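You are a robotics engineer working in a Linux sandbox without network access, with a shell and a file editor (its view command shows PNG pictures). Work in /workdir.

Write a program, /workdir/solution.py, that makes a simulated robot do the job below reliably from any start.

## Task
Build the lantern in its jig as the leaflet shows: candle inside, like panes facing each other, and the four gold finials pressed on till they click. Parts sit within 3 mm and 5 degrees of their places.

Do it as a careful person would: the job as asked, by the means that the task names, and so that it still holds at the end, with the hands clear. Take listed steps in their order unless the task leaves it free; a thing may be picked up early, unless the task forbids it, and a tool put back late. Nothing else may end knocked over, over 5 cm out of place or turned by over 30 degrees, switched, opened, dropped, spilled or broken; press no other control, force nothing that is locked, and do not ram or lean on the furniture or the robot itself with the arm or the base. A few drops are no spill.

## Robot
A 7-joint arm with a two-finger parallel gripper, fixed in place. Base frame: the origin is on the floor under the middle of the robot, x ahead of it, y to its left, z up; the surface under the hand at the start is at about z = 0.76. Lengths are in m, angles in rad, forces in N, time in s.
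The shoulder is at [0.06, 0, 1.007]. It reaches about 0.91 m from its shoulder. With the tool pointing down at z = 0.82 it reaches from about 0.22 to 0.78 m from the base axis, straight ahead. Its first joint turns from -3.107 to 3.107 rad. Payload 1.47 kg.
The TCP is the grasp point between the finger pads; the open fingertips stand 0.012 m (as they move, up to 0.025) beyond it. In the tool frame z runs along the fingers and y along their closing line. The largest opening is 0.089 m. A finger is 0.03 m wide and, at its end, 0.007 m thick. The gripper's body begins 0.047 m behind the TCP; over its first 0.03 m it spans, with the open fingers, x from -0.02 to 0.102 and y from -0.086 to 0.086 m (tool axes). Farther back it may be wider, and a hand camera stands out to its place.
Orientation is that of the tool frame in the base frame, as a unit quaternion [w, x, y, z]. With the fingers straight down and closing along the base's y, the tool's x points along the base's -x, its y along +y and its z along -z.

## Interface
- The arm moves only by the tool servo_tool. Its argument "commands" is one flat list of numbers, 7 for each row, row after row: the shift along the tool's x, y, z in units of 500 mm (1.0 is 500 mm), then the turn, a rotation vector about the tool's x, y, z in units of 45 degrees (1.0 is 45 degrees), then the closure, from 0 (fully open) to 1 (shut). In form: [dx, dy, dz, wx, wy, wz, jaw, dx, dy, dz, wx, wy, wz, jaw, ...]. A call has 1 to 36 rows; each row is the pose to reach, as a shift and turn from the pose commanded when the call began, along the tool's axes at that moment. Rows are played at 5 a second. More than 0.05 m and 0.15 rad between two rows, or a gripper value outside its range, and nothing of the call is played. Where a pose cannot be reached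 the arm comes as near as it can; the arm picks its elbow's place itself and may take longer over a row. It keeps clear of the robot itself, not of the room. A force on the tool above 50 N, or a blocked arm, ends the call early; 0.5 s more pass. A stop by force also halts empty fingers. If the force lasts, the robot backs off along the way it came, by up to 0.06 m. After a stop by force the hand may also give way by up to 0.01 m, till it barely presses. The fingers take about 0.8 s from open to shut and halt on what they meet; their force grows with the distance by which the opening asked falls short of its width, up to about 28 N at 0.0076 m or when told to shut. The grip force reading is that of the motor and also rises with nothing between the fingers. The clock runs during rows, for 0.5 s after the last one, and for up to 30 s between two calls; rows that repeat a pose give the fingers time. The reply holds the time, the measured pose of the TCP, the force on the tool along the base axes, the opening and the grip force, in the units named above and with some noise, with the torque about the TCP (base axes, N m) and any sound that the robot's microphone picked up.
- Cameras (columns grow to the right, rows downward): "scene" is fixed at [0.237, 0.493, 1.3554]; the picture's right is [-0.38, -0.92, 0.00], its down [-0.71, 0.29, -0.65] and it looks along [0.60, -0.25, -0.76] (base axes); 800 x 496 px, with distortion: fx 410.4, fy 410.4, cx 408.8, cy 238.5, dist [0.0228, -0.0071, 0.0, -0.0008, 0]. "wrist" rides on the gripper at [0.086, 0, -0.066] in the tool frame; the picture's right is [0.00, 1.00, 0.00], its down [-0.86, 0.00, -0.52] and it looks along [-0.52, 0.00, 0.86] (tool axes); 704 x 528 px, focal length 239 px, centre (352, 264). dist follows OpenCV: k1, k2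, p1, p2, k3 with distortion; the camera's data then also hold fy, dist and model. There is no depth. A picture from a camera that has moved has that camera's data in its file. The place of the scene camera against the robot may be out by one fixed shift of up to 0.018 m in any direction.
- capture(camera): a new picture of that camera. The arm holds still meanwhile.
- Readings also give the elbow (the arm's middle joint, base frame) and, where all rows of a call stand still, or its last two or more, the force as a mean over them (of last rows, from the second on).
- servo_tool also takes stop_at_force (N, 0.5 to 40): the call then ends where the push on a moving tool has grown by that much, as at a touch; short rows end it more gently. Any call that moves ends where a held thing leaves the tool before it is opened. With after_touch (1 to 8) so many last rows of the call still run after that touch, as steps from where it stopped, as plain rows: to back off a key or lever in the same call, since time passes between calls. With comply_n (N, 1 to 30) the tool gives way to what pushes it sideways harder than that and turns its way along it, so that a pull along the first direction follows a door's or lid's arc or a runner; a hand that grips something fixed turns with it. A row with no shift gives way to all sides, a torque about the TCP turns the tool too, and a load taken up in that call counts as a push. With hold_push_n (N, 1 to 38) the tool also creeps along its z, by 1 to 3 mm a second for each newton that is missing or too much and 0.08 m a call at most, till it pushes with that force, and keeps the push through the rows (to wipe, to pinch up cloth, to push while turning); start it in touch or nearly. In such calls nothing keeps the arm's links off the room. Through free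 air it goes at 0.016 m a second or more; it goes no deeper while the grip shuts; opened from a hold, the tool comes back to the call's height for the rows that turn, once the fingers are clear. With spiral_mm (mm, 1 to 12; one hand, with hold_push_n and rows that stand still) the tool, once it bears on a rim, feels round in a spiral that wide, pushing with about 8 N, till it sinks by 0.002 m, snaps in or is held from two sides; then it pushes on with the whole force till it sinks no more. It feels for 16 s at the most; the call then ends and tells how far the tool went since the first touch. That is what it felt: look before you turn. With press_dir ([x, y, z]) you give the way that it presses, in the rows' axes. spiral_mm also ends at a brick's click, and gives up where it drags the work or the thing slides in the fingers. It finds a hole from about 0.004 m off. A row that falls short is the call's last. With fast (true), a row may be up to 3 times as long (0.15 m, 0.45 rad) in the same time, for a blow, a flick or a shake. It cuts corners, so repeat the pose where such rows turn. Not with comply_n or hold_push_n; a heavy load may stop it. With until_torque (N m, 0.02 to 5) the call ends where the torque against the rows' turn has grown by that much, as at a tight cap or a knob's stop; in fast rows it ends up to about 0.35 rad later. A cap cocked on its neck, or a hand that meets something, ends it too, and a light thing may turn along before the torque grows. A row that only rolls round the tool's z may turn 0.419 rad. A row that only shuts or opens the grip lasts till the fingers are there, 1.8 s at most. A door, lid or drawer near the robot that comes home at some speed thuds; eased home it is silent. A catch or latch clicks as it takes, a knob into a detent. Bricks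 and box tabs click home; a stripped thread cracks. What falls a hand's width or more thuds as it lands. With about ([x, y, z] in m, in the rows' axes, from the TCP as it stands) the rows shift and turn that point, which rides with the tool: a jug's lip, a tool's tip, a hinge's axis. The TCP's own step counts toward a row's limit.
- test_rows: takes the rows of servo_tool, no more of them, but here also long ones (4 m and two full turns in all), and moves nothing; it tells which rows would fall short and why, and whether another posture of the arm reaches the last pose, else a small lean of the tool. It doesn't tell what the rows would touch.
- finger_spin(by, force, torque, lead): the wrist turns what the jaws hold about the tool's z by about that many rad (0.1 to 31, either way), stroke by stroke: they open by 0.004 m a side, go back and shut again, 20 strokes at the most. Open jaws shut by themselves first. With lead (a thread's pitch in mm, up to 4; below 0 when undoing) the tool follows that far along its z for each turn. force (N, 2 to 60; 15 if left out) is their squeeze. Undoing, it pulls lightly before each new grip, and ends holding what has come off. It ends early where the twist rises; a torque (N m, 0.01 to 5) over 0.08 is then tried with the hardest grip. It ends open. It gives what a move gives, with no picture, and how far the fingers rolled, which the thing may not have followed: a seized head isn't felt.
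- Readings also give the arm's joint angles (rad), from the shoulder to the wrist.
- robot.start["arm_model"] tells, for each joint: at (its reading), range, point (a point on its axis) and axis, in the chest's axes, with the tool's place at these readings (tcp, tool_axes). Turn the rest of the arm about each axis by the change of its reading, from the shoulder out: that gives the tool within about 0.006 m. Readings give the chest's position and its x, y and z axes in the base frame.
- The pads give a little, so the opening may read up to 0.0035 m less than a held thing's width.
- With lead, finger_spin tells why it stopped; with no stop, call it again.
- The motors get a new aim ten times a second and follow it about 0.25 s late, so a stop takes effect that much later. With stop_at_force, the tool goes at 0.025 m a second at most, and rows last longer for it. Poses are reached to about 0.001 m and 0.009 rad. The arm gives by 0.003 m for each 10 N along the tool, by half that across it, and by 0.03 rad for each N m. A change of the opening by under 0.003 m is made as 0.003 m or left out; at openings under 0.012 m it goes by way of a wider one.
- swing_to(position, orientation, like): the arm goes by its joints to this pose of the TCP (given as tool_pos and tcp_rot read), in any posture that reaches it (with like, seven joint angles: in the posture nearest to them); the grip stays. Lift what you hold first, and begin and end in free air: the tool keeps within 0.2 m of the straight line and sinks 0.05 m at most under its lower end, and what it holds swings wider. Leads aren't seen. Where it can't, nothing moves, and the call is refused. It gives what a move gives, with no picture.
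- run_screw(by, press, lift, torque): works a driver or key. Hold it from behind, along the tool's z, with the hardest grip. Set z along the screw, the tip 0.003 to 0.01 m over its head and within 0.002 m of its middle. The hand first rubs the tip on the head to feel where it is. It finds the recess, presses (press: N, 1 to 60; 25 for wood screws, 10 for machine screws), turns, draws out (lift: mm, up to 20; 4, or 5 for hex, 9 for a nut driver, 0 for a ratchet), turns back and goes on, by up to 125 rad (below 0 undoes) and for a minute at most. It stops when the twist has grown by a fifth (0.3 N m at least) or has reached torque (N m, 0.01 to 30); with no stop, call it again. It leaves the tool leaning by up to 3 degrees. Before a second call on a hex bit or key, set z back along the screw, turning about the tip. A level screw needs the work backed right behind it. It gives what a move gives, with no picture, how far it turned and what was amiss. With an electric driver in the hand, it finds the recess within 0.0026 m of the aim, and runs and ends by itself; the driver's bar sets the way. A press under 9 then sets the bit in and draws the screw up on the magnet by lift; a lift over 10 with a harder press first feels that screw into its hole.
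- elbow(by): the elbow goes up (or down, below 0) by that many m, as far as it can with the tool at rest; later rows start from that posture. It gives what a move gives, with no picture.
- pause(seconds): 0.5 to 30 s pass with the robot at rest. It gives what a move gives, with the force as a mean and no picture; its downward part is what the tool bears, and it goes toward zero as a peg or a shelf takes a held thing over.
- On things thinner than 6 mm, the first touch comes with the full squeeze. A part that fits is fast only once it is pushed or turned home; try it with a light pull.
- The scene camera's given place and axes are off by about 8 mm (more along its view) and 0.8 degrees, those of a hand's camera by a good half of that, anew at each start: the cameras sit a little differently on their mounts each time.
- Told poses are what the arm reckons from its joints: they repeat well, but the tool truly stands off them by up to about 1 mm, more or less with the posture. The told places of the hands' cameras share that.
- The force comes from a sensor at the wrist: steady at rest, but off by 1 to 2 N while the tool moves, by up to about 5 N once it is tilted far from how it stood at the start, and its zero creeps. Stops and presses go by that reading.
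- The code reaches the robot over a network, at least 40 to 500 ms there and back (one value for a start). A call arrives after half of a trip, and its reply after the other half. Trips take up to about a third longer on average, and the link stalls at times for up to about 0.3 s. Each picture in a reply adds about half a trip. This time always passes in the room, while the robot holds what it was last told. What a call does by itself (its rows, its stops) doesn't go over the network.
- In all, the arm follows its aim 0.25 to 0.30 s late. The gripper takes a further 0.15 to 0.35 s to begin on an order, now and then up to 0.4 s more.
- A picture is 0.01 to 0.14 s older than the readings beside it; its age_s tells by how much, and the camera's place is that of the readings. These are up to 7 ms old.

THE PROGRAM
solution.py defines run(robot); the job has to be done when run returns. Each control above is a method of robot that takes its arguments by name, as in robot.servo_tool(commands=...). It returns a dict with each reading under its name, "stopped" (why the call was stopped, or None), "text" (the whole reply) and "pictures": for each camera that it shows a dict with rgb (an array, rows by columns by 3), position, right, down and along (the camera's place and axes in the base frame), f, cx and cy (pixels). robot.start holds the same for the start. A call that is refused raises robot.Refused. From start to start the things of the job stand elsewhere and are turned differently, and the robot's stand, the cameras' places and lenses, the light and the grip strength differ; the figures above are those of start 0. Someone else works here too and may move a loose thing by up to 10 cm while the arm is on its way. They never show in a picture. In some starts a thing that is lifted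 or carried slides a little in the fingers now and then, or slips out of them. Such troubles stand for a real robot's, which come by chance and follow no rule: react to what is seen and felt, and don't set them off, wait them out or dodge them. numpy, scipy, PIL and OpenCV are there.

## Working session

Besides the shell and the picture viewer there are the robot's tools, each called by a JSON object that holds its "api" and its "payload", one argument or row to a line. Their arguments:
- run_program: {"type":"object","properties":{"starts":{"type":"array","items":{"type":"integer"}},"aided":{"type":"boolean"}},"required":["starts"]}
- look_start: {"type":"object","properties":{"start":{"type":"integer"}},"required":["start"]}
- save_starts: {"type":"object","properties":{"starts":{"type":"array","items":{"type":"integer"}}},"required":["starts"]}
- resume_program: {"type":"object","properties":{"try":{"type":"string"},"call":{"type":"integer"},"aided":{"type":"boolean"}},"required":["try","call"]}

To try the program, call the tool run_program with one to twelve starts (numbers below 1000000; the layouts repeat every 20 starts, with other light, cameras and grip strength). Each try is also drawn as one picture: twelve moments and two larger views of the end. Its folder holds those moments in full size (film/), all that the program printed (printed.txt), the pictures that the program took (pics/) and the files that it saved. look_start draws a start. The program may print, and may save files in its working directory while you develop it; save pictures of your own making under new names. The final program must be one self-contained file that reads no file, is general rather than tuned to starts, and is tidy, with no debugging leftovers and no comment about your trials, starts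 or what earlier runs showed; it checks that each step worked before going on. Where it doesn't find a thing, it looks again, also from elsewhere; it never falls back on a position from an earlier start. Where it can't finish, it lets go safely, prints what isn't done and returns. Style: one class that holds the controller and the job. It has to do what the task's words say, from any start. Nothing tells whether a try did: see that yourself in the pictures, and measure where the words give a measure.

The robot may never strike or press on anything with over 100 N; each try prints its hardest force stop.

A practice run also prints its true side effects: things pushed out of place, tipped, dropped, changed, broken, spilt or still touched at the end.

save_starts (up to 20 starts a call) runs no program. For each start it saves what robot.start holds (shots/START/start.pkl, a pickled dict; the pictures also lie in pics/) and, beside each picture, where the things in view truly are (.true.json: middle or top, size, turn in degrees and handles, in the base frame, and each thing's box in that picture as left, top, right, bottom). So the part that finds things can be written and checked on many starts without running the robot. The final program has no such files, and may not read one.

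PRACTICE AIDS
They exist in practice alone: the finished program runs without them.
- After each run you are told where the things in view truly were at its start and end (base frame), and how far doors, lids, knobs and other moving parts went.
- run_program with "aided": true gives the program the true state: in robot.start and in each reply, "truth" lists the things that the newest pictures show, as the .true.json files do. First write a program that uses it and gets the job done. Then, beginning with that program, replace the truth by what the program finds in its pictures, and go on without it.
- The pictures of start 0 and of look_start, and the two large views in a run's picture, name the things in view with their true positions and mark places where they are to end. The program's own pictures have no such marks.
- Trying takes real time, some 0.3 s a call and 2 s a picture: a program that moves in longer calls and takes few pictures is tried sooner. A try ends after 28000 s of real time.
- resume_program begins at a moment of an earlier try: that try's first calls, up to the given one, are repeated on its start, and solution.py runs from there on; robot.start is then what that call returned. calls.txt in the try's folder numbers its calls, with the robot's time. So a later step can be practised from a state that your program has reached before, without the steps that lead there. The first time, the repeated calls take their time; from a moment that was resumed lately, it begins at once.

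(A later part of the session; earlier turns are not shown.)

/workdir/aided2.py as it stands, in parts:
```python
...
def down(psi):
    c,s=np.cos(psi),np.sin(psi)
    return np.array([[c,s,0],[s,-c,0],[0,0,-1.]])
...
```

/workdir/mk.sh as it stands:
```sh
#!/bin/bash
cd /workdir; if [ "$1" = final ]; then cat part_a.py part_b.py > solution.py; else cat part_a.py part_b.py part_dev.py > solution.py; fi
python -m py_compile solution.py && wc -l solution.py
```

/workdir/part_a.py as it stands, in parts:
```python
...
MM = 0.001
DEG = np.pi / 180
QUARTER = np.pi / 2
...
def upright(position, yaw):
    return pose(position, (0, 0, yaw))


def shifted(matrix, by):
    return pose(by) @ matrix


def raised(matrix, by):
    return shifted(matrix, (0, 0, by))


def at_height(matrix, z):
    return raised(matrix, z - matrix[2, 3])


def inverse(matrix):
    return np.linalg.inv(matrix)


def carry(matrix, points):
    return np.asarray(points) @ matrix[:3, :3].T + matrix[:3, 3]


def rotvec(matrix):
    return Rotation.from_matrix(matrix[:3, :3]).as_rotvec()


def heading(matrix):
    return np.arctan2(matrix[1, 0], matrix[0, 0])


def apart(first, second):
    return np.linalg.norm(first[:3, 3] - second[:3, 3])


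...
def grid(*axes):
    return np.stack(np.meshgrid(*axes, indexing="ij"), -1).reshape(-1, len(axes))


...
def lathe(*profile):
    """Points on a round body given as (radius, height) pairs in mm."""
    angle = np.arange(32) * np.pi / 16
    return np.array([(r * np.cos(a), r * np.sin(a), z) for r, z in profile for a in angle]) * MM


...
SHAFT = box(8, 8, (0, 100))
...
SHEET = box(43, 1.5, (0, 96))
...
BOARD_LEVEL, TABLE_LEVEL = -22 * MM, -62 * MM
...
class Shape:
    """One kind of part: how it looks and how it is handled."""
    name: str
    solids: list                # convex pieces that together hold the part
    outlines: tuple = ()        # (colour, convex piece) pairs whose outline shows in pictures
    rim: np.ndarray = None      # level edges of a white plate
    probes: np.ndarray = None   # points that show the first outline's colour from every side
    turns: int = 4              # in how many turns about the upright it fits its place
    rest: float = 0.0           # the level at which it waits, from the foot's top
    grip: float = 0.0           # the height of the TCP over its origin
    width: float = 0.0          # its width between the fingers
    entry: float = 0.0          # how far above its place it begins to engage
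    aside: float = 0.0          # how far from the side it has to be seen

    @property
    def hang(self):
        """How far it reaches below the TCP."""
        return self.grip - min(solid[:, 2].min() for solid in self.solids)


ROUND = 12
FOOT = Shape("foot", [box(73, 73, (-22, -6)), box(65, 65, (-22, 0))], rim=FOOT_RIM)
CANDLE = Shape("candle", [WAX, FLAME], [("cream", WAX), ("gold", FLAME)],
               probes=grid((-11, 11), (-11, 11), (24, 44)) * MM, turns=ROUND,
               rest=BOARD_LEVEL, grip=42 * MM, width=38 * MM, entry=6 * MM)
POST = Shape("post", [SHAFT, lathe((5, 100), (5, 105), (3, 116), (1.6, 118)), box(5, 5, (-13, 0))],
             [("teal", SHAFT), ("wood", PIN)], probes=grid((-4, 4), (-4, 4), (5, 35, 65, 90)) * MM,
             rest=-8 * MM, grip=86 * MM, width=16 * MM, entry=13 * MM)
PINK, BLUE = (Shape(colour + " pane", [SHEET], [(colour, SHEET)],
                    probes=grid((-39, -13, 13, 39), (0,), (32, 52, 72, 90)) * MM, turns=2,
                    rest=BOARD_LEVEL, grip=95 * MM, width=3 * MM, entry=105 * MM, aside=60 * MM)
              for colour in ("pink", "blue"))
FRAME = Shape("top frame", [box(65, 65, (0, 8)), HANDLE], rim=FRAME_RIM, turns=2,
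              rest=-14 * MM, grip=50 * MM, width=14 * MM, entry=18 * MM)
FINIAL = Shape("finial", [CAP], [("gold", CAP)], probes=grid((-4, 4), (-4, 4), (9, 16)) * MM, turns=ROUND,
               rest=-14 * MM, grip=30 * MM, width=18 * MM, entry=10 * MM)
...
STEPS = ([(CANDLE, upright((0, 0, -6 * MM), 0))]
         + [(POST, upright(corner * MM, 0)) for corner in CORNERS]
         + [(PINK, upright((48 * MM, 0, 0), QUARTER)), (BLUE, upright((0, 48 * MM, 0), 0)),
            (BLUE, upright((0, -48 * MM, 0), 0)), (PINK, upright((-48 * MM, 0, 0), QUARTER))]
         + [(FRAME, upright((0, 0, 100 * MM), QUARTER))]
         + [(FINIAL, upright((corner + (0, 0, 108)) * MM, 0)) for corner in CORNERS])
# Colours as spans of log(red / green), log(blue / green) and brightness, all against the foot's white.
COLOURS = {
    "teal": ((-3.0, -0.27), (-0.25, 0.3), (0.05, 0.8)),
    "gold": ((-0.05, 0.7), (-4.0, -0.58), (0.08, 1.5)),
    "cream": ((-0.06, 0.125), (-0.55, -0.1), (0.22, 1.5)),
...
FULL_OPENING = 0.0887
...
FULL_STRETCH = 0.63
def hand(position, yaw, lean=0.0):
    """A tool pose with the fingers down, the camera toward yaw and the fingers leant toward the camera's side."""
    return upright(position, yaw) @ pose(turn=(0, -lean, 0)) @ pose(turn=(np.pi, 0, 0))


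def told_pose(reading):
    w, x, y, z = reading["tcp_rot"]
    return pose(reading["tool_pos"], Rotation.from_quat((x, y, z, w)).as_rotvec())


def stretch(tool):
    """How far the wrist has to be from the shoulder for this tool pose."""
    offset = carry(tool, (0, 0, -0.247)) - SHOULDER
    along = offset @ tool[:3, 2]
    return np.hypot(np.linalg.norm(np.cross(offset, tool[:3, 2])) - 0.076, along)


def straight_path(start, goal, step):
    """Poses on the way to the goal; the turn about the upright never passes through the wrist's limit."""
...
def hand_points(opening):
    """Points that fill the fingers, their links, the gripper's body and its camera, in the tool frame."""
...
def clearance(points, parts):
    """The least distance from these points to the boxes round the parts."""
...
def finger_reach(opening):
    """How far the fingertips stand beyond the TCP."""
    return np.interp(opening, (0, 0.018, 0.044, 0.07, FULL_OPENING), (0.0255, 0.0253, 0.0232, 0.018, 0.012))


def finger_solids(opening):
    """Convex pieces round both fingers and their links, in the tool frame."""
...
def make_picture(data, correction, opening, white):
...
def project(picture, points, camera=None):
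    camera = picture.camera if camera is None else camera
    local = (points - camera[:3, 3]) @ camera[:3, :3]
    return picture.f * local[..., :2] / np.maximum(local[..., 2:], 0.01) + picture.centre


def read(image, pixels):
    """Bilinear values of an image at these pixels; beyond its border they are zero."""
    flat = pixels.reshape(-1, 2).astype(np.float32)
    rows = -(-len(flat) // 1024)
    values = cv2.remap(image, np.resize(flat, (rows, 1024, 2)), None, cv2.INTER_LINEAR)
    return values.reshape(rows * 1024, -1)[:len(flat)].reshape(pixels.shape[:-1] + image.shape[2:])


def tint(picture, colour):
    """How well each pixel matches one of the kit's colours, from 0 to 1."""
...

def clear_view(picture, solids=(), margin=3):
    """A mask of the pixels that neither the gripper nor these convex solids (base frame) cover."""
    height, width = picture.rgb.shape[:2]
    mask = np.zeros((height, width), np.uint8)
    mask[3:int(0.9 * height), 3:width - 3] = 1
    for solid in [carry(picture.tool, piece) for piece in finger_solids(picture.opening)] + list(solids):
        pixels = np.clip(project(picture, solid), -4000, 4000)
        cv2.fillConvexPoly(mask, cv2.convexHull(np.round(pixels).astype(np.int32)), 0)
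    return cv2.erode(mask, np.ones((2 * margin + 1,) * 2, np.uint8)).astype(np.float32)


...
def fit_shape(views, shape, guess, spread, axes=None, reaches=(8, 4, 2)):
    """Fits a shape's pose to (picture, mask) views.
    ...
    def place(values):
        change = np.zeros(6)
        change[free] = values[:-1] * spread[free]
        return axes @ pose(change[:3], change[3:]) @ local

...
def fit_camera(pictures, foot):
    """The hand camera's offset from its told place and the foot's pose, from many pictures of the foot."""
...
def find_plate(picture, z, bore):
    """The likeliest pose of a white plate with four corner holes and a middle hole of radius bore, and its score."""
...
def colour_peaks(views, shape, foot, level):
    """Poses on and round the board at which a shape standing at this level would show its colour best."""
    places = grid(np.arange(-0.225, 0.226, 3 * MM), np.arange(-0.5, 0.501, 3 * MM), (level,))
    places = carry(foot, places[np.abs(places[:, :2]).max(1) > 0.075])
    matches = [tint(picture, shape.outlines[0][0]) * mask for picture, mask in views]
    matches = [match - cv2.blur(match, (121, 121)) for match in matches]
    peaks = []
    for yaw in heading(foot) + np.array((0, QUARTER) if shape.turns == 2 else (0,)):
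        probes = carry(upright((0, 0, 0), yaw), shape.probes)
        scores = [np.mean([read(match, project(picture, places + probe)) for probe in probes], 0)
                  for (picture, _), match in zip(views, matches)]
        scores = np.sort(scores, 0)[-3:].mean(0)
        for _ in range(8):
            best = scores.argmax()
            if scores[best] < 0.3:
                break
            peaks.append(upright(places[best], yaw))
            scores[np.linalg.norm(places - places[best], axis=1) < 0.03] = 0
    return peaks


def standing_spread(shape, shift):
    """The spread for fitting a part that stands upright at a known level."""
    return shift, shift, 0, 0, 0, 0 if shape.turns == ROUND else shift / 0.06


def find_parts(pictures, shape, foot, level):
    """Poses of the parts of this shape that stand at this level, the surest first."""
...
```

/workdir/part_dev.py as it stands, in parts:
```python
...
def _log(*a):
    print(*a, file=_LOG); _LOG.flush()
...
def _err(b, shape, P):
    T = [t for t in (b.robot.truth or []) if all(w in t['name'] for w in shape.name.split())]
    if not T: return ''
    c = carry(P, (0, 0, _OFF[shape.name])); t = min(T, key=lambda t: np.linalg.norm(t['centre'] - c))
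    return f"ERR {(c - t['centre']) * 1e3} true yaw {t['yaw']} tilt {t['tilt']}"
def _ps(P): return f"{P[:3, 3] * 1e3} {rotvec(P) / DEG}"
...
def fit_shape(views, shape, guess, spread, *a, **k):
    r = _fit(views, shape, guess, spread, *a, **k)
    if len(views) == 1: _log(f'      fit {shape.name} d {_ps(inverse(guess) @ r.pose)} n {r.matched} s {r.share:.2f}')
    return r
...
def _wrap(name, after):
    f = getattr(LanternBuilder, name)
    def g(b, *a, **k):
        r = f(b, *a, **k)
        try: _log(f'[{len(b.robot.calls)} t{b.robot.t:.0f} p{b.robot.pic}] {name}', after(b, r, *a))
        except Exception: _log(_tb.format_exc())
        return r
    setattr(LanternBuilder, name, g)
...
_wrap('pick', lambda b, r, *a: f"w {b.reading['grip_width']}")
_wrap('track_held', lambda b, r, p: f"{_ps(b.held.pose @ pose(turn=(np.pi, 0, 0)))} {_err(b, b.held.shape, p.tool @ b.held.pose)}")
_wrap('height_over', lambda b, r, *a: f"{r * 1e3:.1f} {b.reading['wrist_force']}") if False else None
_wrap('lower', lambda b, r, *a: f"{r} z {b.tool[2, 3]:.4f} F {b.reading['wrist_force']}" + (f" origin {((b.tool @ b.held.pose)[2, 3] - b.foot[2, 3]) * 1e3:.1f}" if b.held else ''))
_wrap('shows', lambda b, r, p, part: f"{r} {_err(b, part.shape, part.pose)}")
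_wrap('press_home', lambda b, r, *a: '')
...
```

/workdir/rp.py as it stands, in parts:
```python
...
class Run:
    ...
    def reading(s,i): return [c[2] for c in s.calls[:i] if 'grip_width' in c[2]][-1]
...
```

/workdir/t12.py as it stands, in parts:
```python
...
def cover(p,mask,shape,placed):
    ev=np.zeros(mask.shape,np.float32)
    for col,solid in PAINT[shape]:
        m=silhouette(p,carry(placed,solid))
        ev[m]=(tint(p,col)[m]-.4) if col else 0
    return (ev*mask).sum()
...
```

```bash
cd /workdir && cp part_a.py part_a_v1.py && cp part_b.py part_b_v1.py && python - <<'EOF'
s=open('part_a.py').read()
def rep(a,b,n=1):
    global s
    assert s.count(a)>=1,a
    s=s.replace(a,b) if n==0 else s.replace(a,b,n)
rep('''    solids: list                # convex pieces that together hold the part
''','''    colour: str                 # the colour of its body
    solids: list                # convex pieces that together hold the part: the body, then what stands on it
''')
rep("points that show the first outline's colour from every side","points that show the body's colour from every side")
rep('Shape("foot", [','Shape("foot", "white", [')
rep('Shape("candle", [','Shape("candle", "cream", [')
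rep('grip=42 * MM, width=38','grip=36 * MM, width=38')
rep('Shape("post", [SHAFT, lathe((5, 100), (5, 105), (3, 116), (1.6, 118)),','Shape("post", "teal", [SHAFT, lathe((5, 100), (5, 107), (3, 116), (1.6, 118)),')
rep('Shape(colour + " pane", [SHEET]','Shape(colour + " pane", colour, [SHEET]')
rep('grip=95 * MM, width=3 ','grip=85 * MM, width=3 ')
rep('Shape("top frame", [','Shape("top frame", "white", [')
rep('grip=50 * MM, width=14','grip=39 * MM, width=14')
rep('Shape("finial", [','Shape("finial", "gold", [')
rep('''COLOURS = {
''','''COLOURS = {
    "white": ((-0.08, 0.08), (-0.12, 0.1), (0.4, 1.6)),
''')
rep("tint(picture, shape.outlines[0][0])","tint(picture, shape.colour)")
rep('''def clear_view(picture, solids=(), margin=3):
    """A mask of the pixels that neither the gripper nor these convex solids (base frame) cover."""
    height, width = picture.rgb.shape[:2]
    mask = np.zeros((height, width), np.uint8)
    mask[3:int(0.9 * height), 3:width - 3] = 1
    for solid in [carry(picture.tool, piece) for piece in finger_solids(picture.opening)] + list(solids):
        pixels = np.clip(project(picture, solid), -4000, 4000)
        cv2.fillConvexPoly(mask, cv2.convexHull(np.round(pixels).astype(np.int32)), 0)
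    return cv2.erode(mask, np.ones((2 * margin + 1,) * 2, np.uint8)).astype(np.float32)
''','''def paint(mask, picture, solid, value):
    """Fills the pixels of the mask that a convex solid (base frame) covers in the picture."""
    corners = np.round(16 * np.clip(project(picture, solid), -2000, 2000)).astype(np.int32)
    cv2.fillConvexPoly(mask, cv2.convexHull(corners), value, shift=4)


def clear_view(picture, solids=(), margin=3):
    """A mask of the pixels that neither the gripper nor these convex solids (base frame) cover."""
    height, width = picture.rgb.shape[:2]
    mask = np.zeros((height, width), np.uint8)
    mask[3:int(0.9 * height), 3:width - 3] = 1
    for solid in [carry(picture.tool, piece) for piece in finger_solids(picture.opening)] + list(solids):
        paint(mask, picture, solid, 0)
    return cv2.erode(mask, np.ones((2 * margin + 1,) * 2, np.uint8)).astype(np.float32)


def coverage(picture, shape, poses):
    """For each pose, how much more of the shape's colour than of other colours its body would cover."""
    evidence = (tint(picture, shape.colour) - 0.4) * clear_view(picture, margin=0)
    scores = []
    for placed in poses:
        body = np.zeros(evidence.shape, np.uint8)
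        for solid, value in zip(shape.solids, (1, 0)):
            paint(body, picture, carry(placed, solid), value)
        scores.append(evidence[body > 0].sum())
    return np.array(scores)
''')
rep('''def stretch(tool):''','''def quaternion(tool):
    return np.roll(Rotation.from_matrix(tool[:3, :3]).as_quat(), 1).tolist()


def stretch(tool):''')
open('part_a.py','w').write(s)
EOF
cat > part_b.py <<'EOF'


# ---------------------------------------------------------------------------------------------- the job

PLAY = 20 * MM        # how much wider than a part the fingers open
LOOK = 65 * MM        # how far above its grip a part is looked at
HOVER = 12 * MM       # the gap under a part while it is lined up
PAD = 12 * MM         # the middle of the finger pads, beyond the TCP
LEANS = np.array((0, 10, 20, 30)) * DEG
SLIDES = np.arange(46) * MM
NUDGES = np.array([(0, 0), (0, 0), (1.5, 0), (-1.5, 0), (0, 1.5), (0, -1.5),
                   (3, 0), (-3, 0), (4.5, 0), (-4.5, 0)]) * MM
ELBOW_UP = [0.0, -0.2, 0.0, 1.9, 0.0, 1.4, 0.0]
FOOT_LOOKOUTS = ((0.46, 0.0), (0.46, 0.25), (0.46, -0.25), (0.34, 0.0), (0.58, 0.0))
CALIBRATION_VIEWS = (   # place from the foot, yaw and roll
    ((0, 0, 0.13), 0, 0), ((-0.04, 0.06, 0.15), 0, 0.35), ((-0.04, -0.06, 0.15), 0, -0.35),
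    ((0.02, 0.02, 0.13), -QUARTER, 0), ((0.03, 0.04, 0.13), -2.4, 0),
    ((-0.02, -0.02, 0.13), QUARTER, 0), ((0.03, -0.04, 0.13), 2.4, 0))


class Mishap(Exception):
    """Something went wrong with one part, which may be tried again."""


class GiveUp(Exception):
    """The job cannot go on."""


@dataclass(eq=False)
class Part:
    shape: Shape
    pose: np.ndarray

    @property
    def solids(self):
        return [carry(self.pose, solid) for solid in self.shape.solids]


@dataclass(eq=False)
class Load:
    """A part in the fingers."""
    shape: Shape
    gripped: np.ndarray     # its pose in the tool frame when it was taken
    source: np.ndarray      # where it was taken from
    seat: np.ndarray        # where it goes
    slide: float = 0.0      # how far it has slid down since

    @property
    def pose(self):
        return self.gripped @ pose((0, 0, -self.slide))


class LanternBuilder:
    """Drives the arm and builds the lantern."""

    def __init__(self, robot):
        self.robot = robot
        self.reading = robot.start
        self.tool = told_pose(robot.start)
        self.opening = FULL_OPENING
        self.correction = np.eye(4)
        self.white = None
        self.foot = upright((0.5, 0, 0.76 - TABLE_LEVEL), 0)
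        self.loose = []
        self.built = []
        self.load = None
        self.clicks = 0
        self.steps_left = list(STEPS)

    # ------------------------------------------------------------------------------------------ moving

    def play(self, path, touch=None):
        """Runs the tool through these poses. Tells whether it met the force `touch` on the way."""
        options = {"stop_at_force": touch} if touch else {}
        while path:
            count = 36 if abs(heading(path[-1]) - heading(self.tool)) < 3 else 20
            rows, path = path[:count], path[count:]
            steps = [inverse(self.tool) @ row for row in rows]
            commands = [np.r_[step[:3, 3] / 0.5, rotvec(step) / (45 * DEG), 1 - self.opening / FULL_OPENING]
                        for step in steps]
            self.reading = self.robot.servo_tool(commands=np.ravel(commands).tolist(), **options)
            self.clicks += any(sound in str(self.reading.get("heard")) for sound in ("snap", "click"))
            self.tool, stop = rows[-1], self.reading["stopped"]
            if stop and "as was asked" in stop:
                self.tool = at_height(self.tool, self.reading["tool_pos"][2])
                return True
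            if stop or apart(self.tool, told_pose(self.reading)) > 0.025:
                self.tool = told_pose(self.reading)
                raise Mishap(stop or "the arm fell short")
        return False

    def move(self, goal, step=0.04, settle=0):
        self.play(straight_path(self.tool, goal, step) + [goal] * settle)

    def lower(self, by, touch, step=1 * MM):
        """Goes straight down. Tells whether it touched something."""
        return self.play(straight_path(self.tool, raised(self.tool, -by), step), touch)

    def set_opening(self, opening):
        self.opening = min(opening, FULL_OPENING)
        self.play([self.tool] * 5)

    def safe_level(self, hanging=0.0):
        """The height of the TCP at which the fingers, and what hangs from them, pass over everything."""
        tops = [solid[:, 2].max() for part in self.loose + self.built for solid in part.solids]
        return max(tops + [self.foot[2, 3] + 0.118]) + max(hanging, 0.04) + 0.015

    def overhead(self, tool):
        """The pose over this one from which it is safe to go across; a load gets room to slide, within reach."""
        if not self.load:
            return at_height(tool, max(tool[2, 3], self.safe_level()))
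        hanging = self.tool[2, 3] - min(solid[:, 2].min() for solid in self.carried().solids)
        poses = [at_height(tool, max(tool[2, 3], self.safe_level(hanging) + room)) for room in (0.03, 0.015, 0)]
        return next((above for above in poses if stretch(above) < FULL_STRETCH), poses[-1])

    def cross(self, goal):
        """Goes up and across, to the safe pose over the goal."""
        for above in (self.overhead(self.tool), self.overhead(goal)):
            if apart(above, self.tool) > 3 * MM or np.linalg.norm(rotvec(inverse(above) @ self.tool)) > DEG:
                self.move(above)

    def travel(self, goal):
        """Goes up, across and down to the goal."""
        self.cross(goal)
        self.move(goal, settle=2)

    # ------------------------------------------------------------------------------------------ looking

    def look(self):
        data = self.robot.capture(camera="wrist")["pictures"]["wrist"]
        picture = make_picture(data, self.correction, self.reading["grip_width"], self.white)
        self.tool = picture.tool
        return picture

    def find_foot(self):
        """Finds the foot and calibrates the hand camera on it."""
        lookouts = [hand((x, y, 1.13), 0, 15 * DEG) for x, y in FOOT_LOOKOUTS]
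        self.reading = self.robot.swing_to(position=lookouts[0][:3, 3].tolist(),
                                           orientation=quaternion(lookouts[0]), like=ELBOW_UP)
        self.tool = told_pose(self.reading)
        for lookout in lookouts:
            self.move(at_height(self.tool, lookout[2, 3]))
            self.move(lookout, settle=2)
            score, plate = find_plate(self.look(), self.foot[2, 3], 0)
            if score > 0.7 and self.calibrate(plate):
                return
        raise GiveUp("the lantern's foot is not to be found")

    def calibrate(self, plate):
        """Measures the foot and the hand camera's place together. Tells whether the plate is the foot."""
        poses = [hand(plate[:3, 3] + offset, yaw) @ pose(turn=(roll, 0, 0)) for offset, yaw, roll in CALIBRATION_VIEWS]
        self.cross(poses[0])
        pictures = []
        for goal in poses:
            self.move(goal, settle=2)
            pictures.append(self.look())
        correction, foot, share = fit_camera(pictures, plate)
        if share < 0.7:
            return False
        self.correction, self.foot = correction, foot
        spots = carry(foot, grid((-0.035, 0.035), np.linspace(-0.035, 0.035, 9), (0,)))
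        self.white = np.median(np.vstack([read(picture.rgb, project(picture, spots)) for picture in pictures]), 0)
        return True

    def survey(self, forward):
        """Looks along the board and lists the parts that are still needed."""
        pictures = []
        for sideways in (0.32, 0.14, -0.14, -0.32):
            self.travel(hand(carry(self.foot, (forward, sideways, 0.24)), heading(self.foot), 20 * DEG))
            pictures.append(self.look())
        self.loose = []
        for shape, needed in Counter(shape for shape, _ in self.steps_left).items():
            found = []
            for level in dict.fromkeys((shape.rest, BOARD_LEVEL, TABLE_LEVEL)):
                if len(found) < needed:
                    found += [placed for placed in find_parts(pictures, shape, self.foot, level)
                              if all(apart(placed, other) > 0.05 for other in found)]
            self.loose += [Part(shape, placed) for placed in found[:needed]]

    def nearest(self, shape):
        """The loose part of this shape that is nearest to the robot; searches for one if none is known."""
        for forward in (None, -0.1, -0.04, -0.15):
            if forward is not None:
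                self.survey(forward)
            parts = [part for part in self.loose if part.shape is shape]
            if parts:
                return min(parts, key=lambda part: np.linalg.norm(part.pose[:2, 3]))
        raise GiveUp(f"no {shape.name} is to be found")

    # ------------------------------------------------------------------------------------------ planning

    def awkwardness(self, tool, shape, others):
        """A cost for a tool pose: the wrist's twist, the arm's stretch and the nearness of other parts."""
        yaw = heading(tool)
        if abs(yaw) > 2.5 or abs(yaw - np.arctan2(tool[1, 3], tool[0, 3])) > 2.7:
            return np.inf
        reach = max(stretch(tool), stretch(at_height(tool, self.safe_level(shape.hang))))
        gap = clearance(carry(tool, hand_points(shape.width + PLAY)), others)
        return 0.1 * abs(yaw) + 200 * max(reach - FULL_STRETCH, 0) + 3 * np.exp(-gap / 0.005)

    def plan(self, part, seat):
        """Chooses the grip, as the tool's pose on the part, and how to count the part's and its seat's turn."""
        shape = part.shape
        others = [other for other in self.loose + self.built if other is not part]
        turns = [upright((0, 0, 0), 2 * np.pi * k / shape.turns) for k in range(shape.turns)]
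        plans = []
        for lean in LEANS:
            grip = hand((0, 0, shape.grip - PAD), 0, lean) @ pose((0, 0, -PAD))
            costs, ends = 2 * lean, []
            for placed in (part.pose, seat):
                options = [self.awkwardness(placed @ turn @ grip, shape, others) for turn in turns]
                costs += min(options)
                ends.append(placed @ turns[np.argmin(options)])
            plans.append((costs, grip, *ends))
        return min(plans, key=lambda plan: plan[0])[1:]

    # ------------------------------------------------------------------------------------------ picking

    def pick(self, part, seat):
        """Takes a part in a grip that suits its seat and lifts it out of its holder."""
        shape = part.shape
        grip, part.pose, seat = self.plan(part, seat)
        self.opening = shape.width + PLAY
        part.pose = self.measure(part, grip)
        self.move(raised(part.pose @ grip, LOOK))
        if self.lower(LOOK, touch=6, step=4 * MM):
            raise Mishap(f"the fingers met something on their way round the {shape.name}")
        self.set_opening(0)
        self.check_grip(shape)
        self.loose.remove(part)
        self.load = Load(shape, inverse(self.look().tool) @ part.pose, part.pose, seat)
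        self.move(raised(self.tool, 0.03), step=7 * MM)
        self.check_grip(shape)

    def measure(self, part, grip):
        """The pose of a loose part from close by."""
        shape, placed = part.shape, part.pose
        side = -np.sign(placed[:2, 1] @ placed[:2, 3])
        for _ in range(3):
            self.travel(raised(placed @ pose((0, side * shape.aside, 0)) @ grip, LOOK))
            picture = self.look()
            views = [(picture, clear_view(picture))]
            fits = [fit_shape(views, shape, shifted(placed, offset), standing_spread(shape, 4 * MM))
                    for offset in grid((0, -8, 8), (0, -8, 8), (0,)) * MM]
            fit = max(fits, key=lambda fit: fit.share - 10 * apart(fit.pose, placed))
            if fit.share < 0.42:
                break
            if apart(fit.pose, placed) < 5 * MM:
                return fit.pose
            placed = fit.pose
        raise Mishap(f"the {shape.name} is not where it was")

    def grips(self, shape):
        """Whether the fingers stand as far apart as this shape is wide."""
        return max(shape.width - 3.6 * MM, 1 * MM) < self.reading["grip_width"] < shape.width + 3 * MM

    def check_grip(self, shape):
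        if not self.grips(shape):
            raise Mishap(f"the {shape.name} is not in the fingers")

    def carried(self):
        return Part(self.load.shape, self.tool @ self.load.pose)

    def watch_load(self):
        """Takes a picture and follows the load in it: down the fingers, and across them. Returns the picture."""
        load, shape = self.load, self.load.shape
        self.check_grip(shape)
        picture = self.look()
        scores = coverage(picture, shape, [self.tool @ load.gripped @ pose((0, 0, -slide))
                                           for slide in (load.slide, *SLIDES)])
        if scores.max() > scores[0] + 0.06 * abs(scores[0]):
            load.slide = SLIDES[scores[1:].argmax()]
        placed = self.tool @ load.pose
        spread = (0, 0.5 * MM, 0, 0.5 * DEG, 0, 1 * DEG if shape.turns == 2 else 0)
        fit = fit_shape([(picture, clear_view(picture))], shape, placed, spread,
                        placed @ pose((0, 0, shape.grip - PAD + load.slide)), (3, 2))
        if fit.share > 0.25:
            load.gripped = inverse(self.tool) @ fit.pose @ pose((0, 0, load.slide))
        return picture

    # ------------------------------------------------------------------------------------------ placing

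    def sight(self, picture):
        """The load's seat as this picture shows it, by the foot or, once that is on, the top frame."""
        frame = next((part for part in self.built if part.shape is FRAME), None)
        if frame:
            mark = frame
            hiding = frame.solids[1:] + [part.solids[0] for part in self.built if part.shape is FINIAL]
        else:
            mark = Part(FOOT, self.foot)
            hiding = [solid for part in self.loose + self.built for solid in part.solids]
        views = [(picture, clear_view(picture, hiding + self.carried().solids))]
        fit = fit_shape(views, mark.shape, mark.pose, standing_spread(FOOT, 1 * MM), reaches=(4, 2))
        return fit.pose @ inverse(mark.pose) @ self.load.seat if fit.share > 0.5 else self.load.seat

    def line_up(self, nudge):
        """Brings the load right over its seat. Returns the seat as last seen."""
        for _ in range(4):
            site = self.sight(self.watch_load())
            wanted = site @ pose((*nudge, self.load.shape.entry + HOVER))
            error = inverse(wanted) @ self.carried().pose
            self.move(wanted @ inverse(self.load.pose), step=0.01, settle=1)
            if np.linalg.norm(error[:2, 3]) < 1 * MM and np.linalg.norm(rotvec(error)) < 1 * DEG:
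                break
        return site

    def height_over(self, site):
        return self.carried().pose[2, 3] - site[2, 3]

    def descend(self, site, stages):
        """Lowers the load through (height over the site, step) stages until it touches something."""
        for height, step in stages:
            left = self.height_over(site) - height
            if left > 1 * MM and self.lower(left, touch=5, step=step):
                return

    def insert(self):
        """Lowers the load into its seat by touch, trying again a little aside where it is held up."""
        shape, seat = self.load.shape, self.load.seat
        hover, leeway = shape.entry + HOVER, max(3.5 * MM, shape.entry / 4)
        self.cross(raised(seat, hover) @ inverse(self.load.pose))
        self.move(self.tool, settle=1)
        self.watch_load()
        self.descend(seat, [(hover, 4 * MM)])
        for nudge in NUDGES:
            self.move(raised(self.tool, hover - self.height_over(seat)), step=0.01, settle=1)
            site = self.line_up(nudge)
            self.descend(site, [(shape.entry + 3 * MM, 3 * MM), (max(shape.entry - 18 * MM, 6 * MM), 1 * MM),
                                (6 * MM, 4 * MM), (-10 * MM, 1 * MM)])
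            if self.height_over(site) > leeway:
                self.watch_load()
            if self.height_over(site) <= leeway:
                return Part(shape, site)
        raise GiveUp(f"the {shape.name} does not go into its place")

    def release(self):
        self.load = None
        self.set_opening(self.reading["grip_width"] + 0.75 * PLAY)
        self.move(raised(self.tool, LOOK), settle=2)

    def shows(self, picture, part):
        """Whether the picture shows the part at its place."""
        posts = [other.solids[0] for other in self.built if other.shape is POST and part.shape in (PINK, BLUE)]
        fit = fit_shape([(picture, clear_view(picture, posts))], part.shape, part.pose,
                        standing_spread(part.shape, 2 * MM), reaches=(4, 2))
        return fit.share > 0.3 and apart(fit.pose, part.pose) < 3 * MM

    def confirm(self, part):
        """Looks for the part at its place, from where the hand is and then from two other sides."""
        if self.shows(self.look(), part):
            return True
        for sideways in (0.07, -0.07):
            self.travel(hand(part.pose[:3, 3] + (-0.03, sideways, part.shape.grip + LOOK), 0))
            if self.shows(self.look(), part):
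                return True
        return False

    def press_home(self, finial, clicks):
        """Presses a finial down with the shut fingertips till there have been more than so many clicks."""
        tip = finial.solids[0][:, 2].max() + finger_reach(0)
        above = at_height(hand(finial.pose[:3, 3], heading(self.tool)), tip + 8 * MM)
        self.set_opening(0)
        self.move(at_height(above, self.tool[2, 3]))
        self.move(above)
        if not self.lower(14 * MM, touch=3):
            raise Mishap("the finial is not on its pin")
        free = self.reading["wrist_force"][2]
        for depth in (6 * MM,) + (2 * MM,) * 9:
            if self.clicks > clicks or self.reading["wrist_force"][2] - free > 32:
                break
            self.move(raised(self.tool, -depth), step=1 * MM)
        self.move(above, step=5 * MM)
        if self.clicks == clicks:
            raise GiveUp("a finial does not click")

    # ------------------------------------------------------------------------------------------ the steps

    def mount(self, shape, place):
        """Fetches a part of this shape and puts it in its place on the foot."""
        for _ in range(5):
            try:
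                if not self.load:
                    self.pick(self.nearest(shape), self.foot @ place)
                clicks = self.clicks
                part = self.insert()
                self.release()
                if not self.confirm(part):
                    raise Mishap(f"the {shape.name} does not show in its place")
                if shape is FINIAL:
                    self.press_home(part, clicks)
                self.built.append(part)
                return
            except Mishap as mishap:
                print(f"Trying again: {mishap}.")
                self.recover(shape)
        raise GiveUp(f"the {shape.name} went wrong again and again")

    def recover(self, shape):
        """Takes the hand up after a mishap. Without a load, the parts have to be looked for anew."""
        if not (self.load and self.grips(shape)):
            self.load = None
            self.set_opening(max(self.reading["grip_width"], shape.width) + 0.75 * PLAY)
            self.move(self.overhead(self.tool))
            self.loose = [part for part in self.loose if part.shape is not shape]
        self.move(self.overhead(self.tool))

    def let_go(self):
        """Puts back what the fingers still hold and takes the hand up."""
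        if self.load:
            self.cross(self.load.source @ inverse(self.load.pose))
            self.descend(self.load.source, [(-0.03, 2 * MM)])
            self.release()
        self.move(raised(self.overhead(self.tool), 0.03))

    def build(self):
        troubles = GiveUp, Mishap, self.robot.Refused
        try:
            self.find_foot()
            while self.steps_left:
                self.mount(*self.steps_left[0])
                self.steps_left.pop(0)
            print("The lantern is built.")
        except troubles as trouble:
            print(f"Stopped: {trouble}. Not done: {', '.join(shape.name for shape, _ in self.steps_left)}.")
        try:
            self.let_go()
        except troubles as trouble:
            print(f"The hand could not be taken clear: {trouble}.")


def run(robot):
    LanternBuilder(robot).build()
EOF
python - <<'EOF'
s=open('/workdir/part_dev.py').read()
a=s.index("_wrap('track_held'"); b=s.index("_wrap('shows'")
s=s[:a]+'''_wrap('watch_load', lambda b, r: f"slide {b.load.slide * 1e3:.0f} {_ps(b.load.pose @ pose(turn=(np.pi, 0, 0)))} {_err(b, b.load.shape, b.carried().pose)}")
_wrap('descend', lambda b, r, site, st: f"h {b.height_over(site) * 1e3:.1f} F {b.reading['wrist_force']} T {b.reading['torque']}" + (' STUCK' if len(st) > 1 and b.height_over(site) > .0035 else ''))
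_wrap('recover', lambda b, r, *a: '')
'''+s[b:]
s=s.replace("    if len(views) == 1: _log(","    if len(views) == 1 and k.get('reaches', a[2] if len(a) > 2 else None): _log(").replace("a[2] if len(a) > 2","a[1] if len(a) > 1")
open('/workdir/part_dev.py','w').write(s)
EOF
./mk.sh && cat t8.py
```

```text
1021 solution.py
from sol import *
import pickle,json,glob,time
class R: start={'tool_pos':[.4,0,1.1],'tcp_rot':[0,1,0,0]}
feet=set()
for s in range(20):
    for f in glob.glob(f'shots/{s}/pics/*.true.json'):
        T=json.load(open(f)); T=T if isinstance(T,list) else T['things']
        for t in T:
            if 'foot' in t['name'] or 'board' in t['name']: feet.add((tuple(t['centre'][:2]),s))
print(sorted(feet))
for F in [(.42,-.08),(.42,.12),(.57,.12),(.57,-.08),(.57,.02)]:
    b=LanternBuilder(R); b.foot=upright((*F,.822),0)
    L=[(CANDLE,-75,175,0),(FRAME,45,175,90)]+[(POST,x,y,0) for x in(40,-35) for y in(295,365)]+[(PINK,80,-175,90),(BLUE,20,-175,90),(BLUE,80,-295,90),(PINK,20,-295,90)]+[(FINIAL,-50,-140-62*i,0) for i in range(4)]
    b.loose=[Part(k,b.foot@upright((x*MM,y*MM,k.rest),a*DEG)) for k,x,y,a in L]
    o=[]; t=time.time()
    for k,place in STEPS:
        p=b.nearest(k); g,P,S=b.plan(p,b.foot@place); b.loose.remove(p); oth=b.loose+b.built
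        lv=b.safe_level(k.grip+k.entry%.1)
        o.append(f"{k.name[:5]} L{np.arcsin(g[0,2])/DEG:.0f} {heading(P)/DEG:.0f}/{heading(S)/DEG:.0f} s{max(stretch(at_height(P@g,lv)),stretch(at_height(S@g,lv))):.3f} g{clearance(carry(P@g,hand_points(k.width+PLAY)),oth)*1e3:.0f}/{clearance(carry(S@g,hand_points(k.width+PLAY)),oth)*1e3:.0f}")
        b.built.append(Part(k,S))
    print(F,round(time.time()-t,1)); print('   '+'\n   '.join(' | '.join(o[i:i+5]) for i in (0,5,10)))
```

```bash
cd /workdir && python - <<'EOF'
s=open('part_b.py').read()
a='''            self.load = None
            self.set_opening(max(self.reading["grip_width"], shape.width) + 0.75 * PLAY)
            self.move(self.overhead(self.tool))
            self.loose = [part for part in self.loose if part.shape is not shape]
'''
b='''            self.load = None
            self.loose = [part for part in self.loose if part.shape is not shape]
            if self.opening == 0:
                self.set_opening(max(self.reading["grip_width"], shape.width) + 0.75 * PLAY)
'''
assert a in s
open('part_b.py','w').write(s.replace(a,b))
EOF
./mk.sh; cat part_a.py part_b.py > sol.py; sed -i 's/lv=b.safe_level(k.grip+k.entry%.1)/lv=b.safe_level(k.hang)/' t8.py; python t8.py | tail -20
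```

```text
1021 solution.py
(0.42, -0.08) 1.1
   candl L0 0/0 s0.375 g31/59 | post L0 90/0 s0.444 g9/25 | post L0 0/0 s0.462 g15/25 | post L0 -90/0 s0.479 g45/15 | post L0 0/0 s0.509 g112/15
   pink  L0 -90/90 s0.515 g23/14 | blue  L0 -90/0 s0.473 g36/14 | blue  L0 90/0 s0.575 g23/14 | pink  L0 90/90 s0.537 g49/14 | top f L0 90/90 s0.413 g44/25
   finia L0 0/0 s0.423 g20/5 | finia L0 0/0 s0.438 g22/5 | finia L0 0/0 s0.467 g22/5 | finia L0 0/0 s0.507 g201/5
(0.42, 0.12) 1.1
   candl L0 0/0 s0.409 g31/59 | post L0 90/0 s0.538 g9/25 | post L0 0/0 s0.587 g15/25 | post L0 -90/0 s0.580 g45/15 | post L0 0/0 s0.626 g112/15
   pink  L0 90/90 s0.448 g23/14 | blue  L0 -90/0 s0.426 g23/14 | blue  L0 -90/0 s0.486 g61/14 | pink  L0 -90/90 s0.462 g52/14 | top f L0 90/90 s0.486 g44/25
   finia L0 0/0 s0.449 g20/5 | finia L0 0/0 s0.427 g22/5 | finia L0 0/0 s0.382 g22/5 | finia L0 0/0 s0.395 g201/5
(0.57, 0.12) 1.1
   candl L0 0/0 s0.507 g31/59 | post L0 90/0 s0.628 g9/25 | post L20 0/0 s0.606 g42/26 | post L20 90/0 s0.624 g40/29 | post L30 0/0 s0.617 g109/30
   pink  L0 90/90 s0.568 g23/14 | blue  L0 -90/0 s0.539 g23/14 | blue  L0 -90/0 s0.608 g61/14 | pink  L0 -90/90 s0.588 g52/14 | top f L0 90/90 s0.600 g44/25
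   finia L0 0/0 s0.570 g20/5 | finia L0 0/0 s0.552 g22/5 | finia L0 0/0 s0.491 g22/5 | finia L0 0/0 s0.501 g201/5
(0.57, -0.08) 1.1
   candl L0 0/0 s0.499 g31/59 | post L0 90/0 s0.565 g9/25 | post L0 0/0 s0.577 g15/25 | post L0 -90/0 s0.593 g45/15 | post L0 0/0 s0.618 g112/15
   pink  L10 -90/90 s0.614 g21/16 | blue  L0 -90/0 s0.584 g36/14 | blue  L20 -90/0 s0.633 g16/5 | pink  L10 -90/90 s0.611 g48/16 | top f L0 90/90 s0.541 g44/25
   finia L0 0/0 s0.549 g20/5 | finia L0 0/0 s0.561 g22/5 | finia L0 0/0 s0.563 g22/5 | finia L0 0/0 s0.598 g201/5
(0.57, 0.02) 1.1
   candl L0 0/0 s0.494 g31/59 | post L0 90/0 s0.575 g9/25 | post L0 0/0 s0.611 g15/25 | post L0 -90/0 s0.631 g45/15 | post L10 0/0 s0.626 g111/27
   pink  L0 90/90 s0.592 g23/14 | blue  L0 -90/0 s0.552 g23/14 | blue  L10 -90/0 s0.620 g52/16 | pink  L0 -90/90 s0.603 g52/14 | top f L0 90/90 s0.564 g44/25
   finia L0 0/0 s0.552 g20/5 | finia L0 0/0 s0.549 g22/5 | finia L0 0/0 s0.516 g22/5 | finia L0 0/0 s0.543 g201/5
```

```bash
cd /workdir && sed -i 's/grip=85 \* MM, width=3 /grip=90 * MM, width=3 /' part_a.py && ./mk.sh
```

```text
1021 solution.py
```

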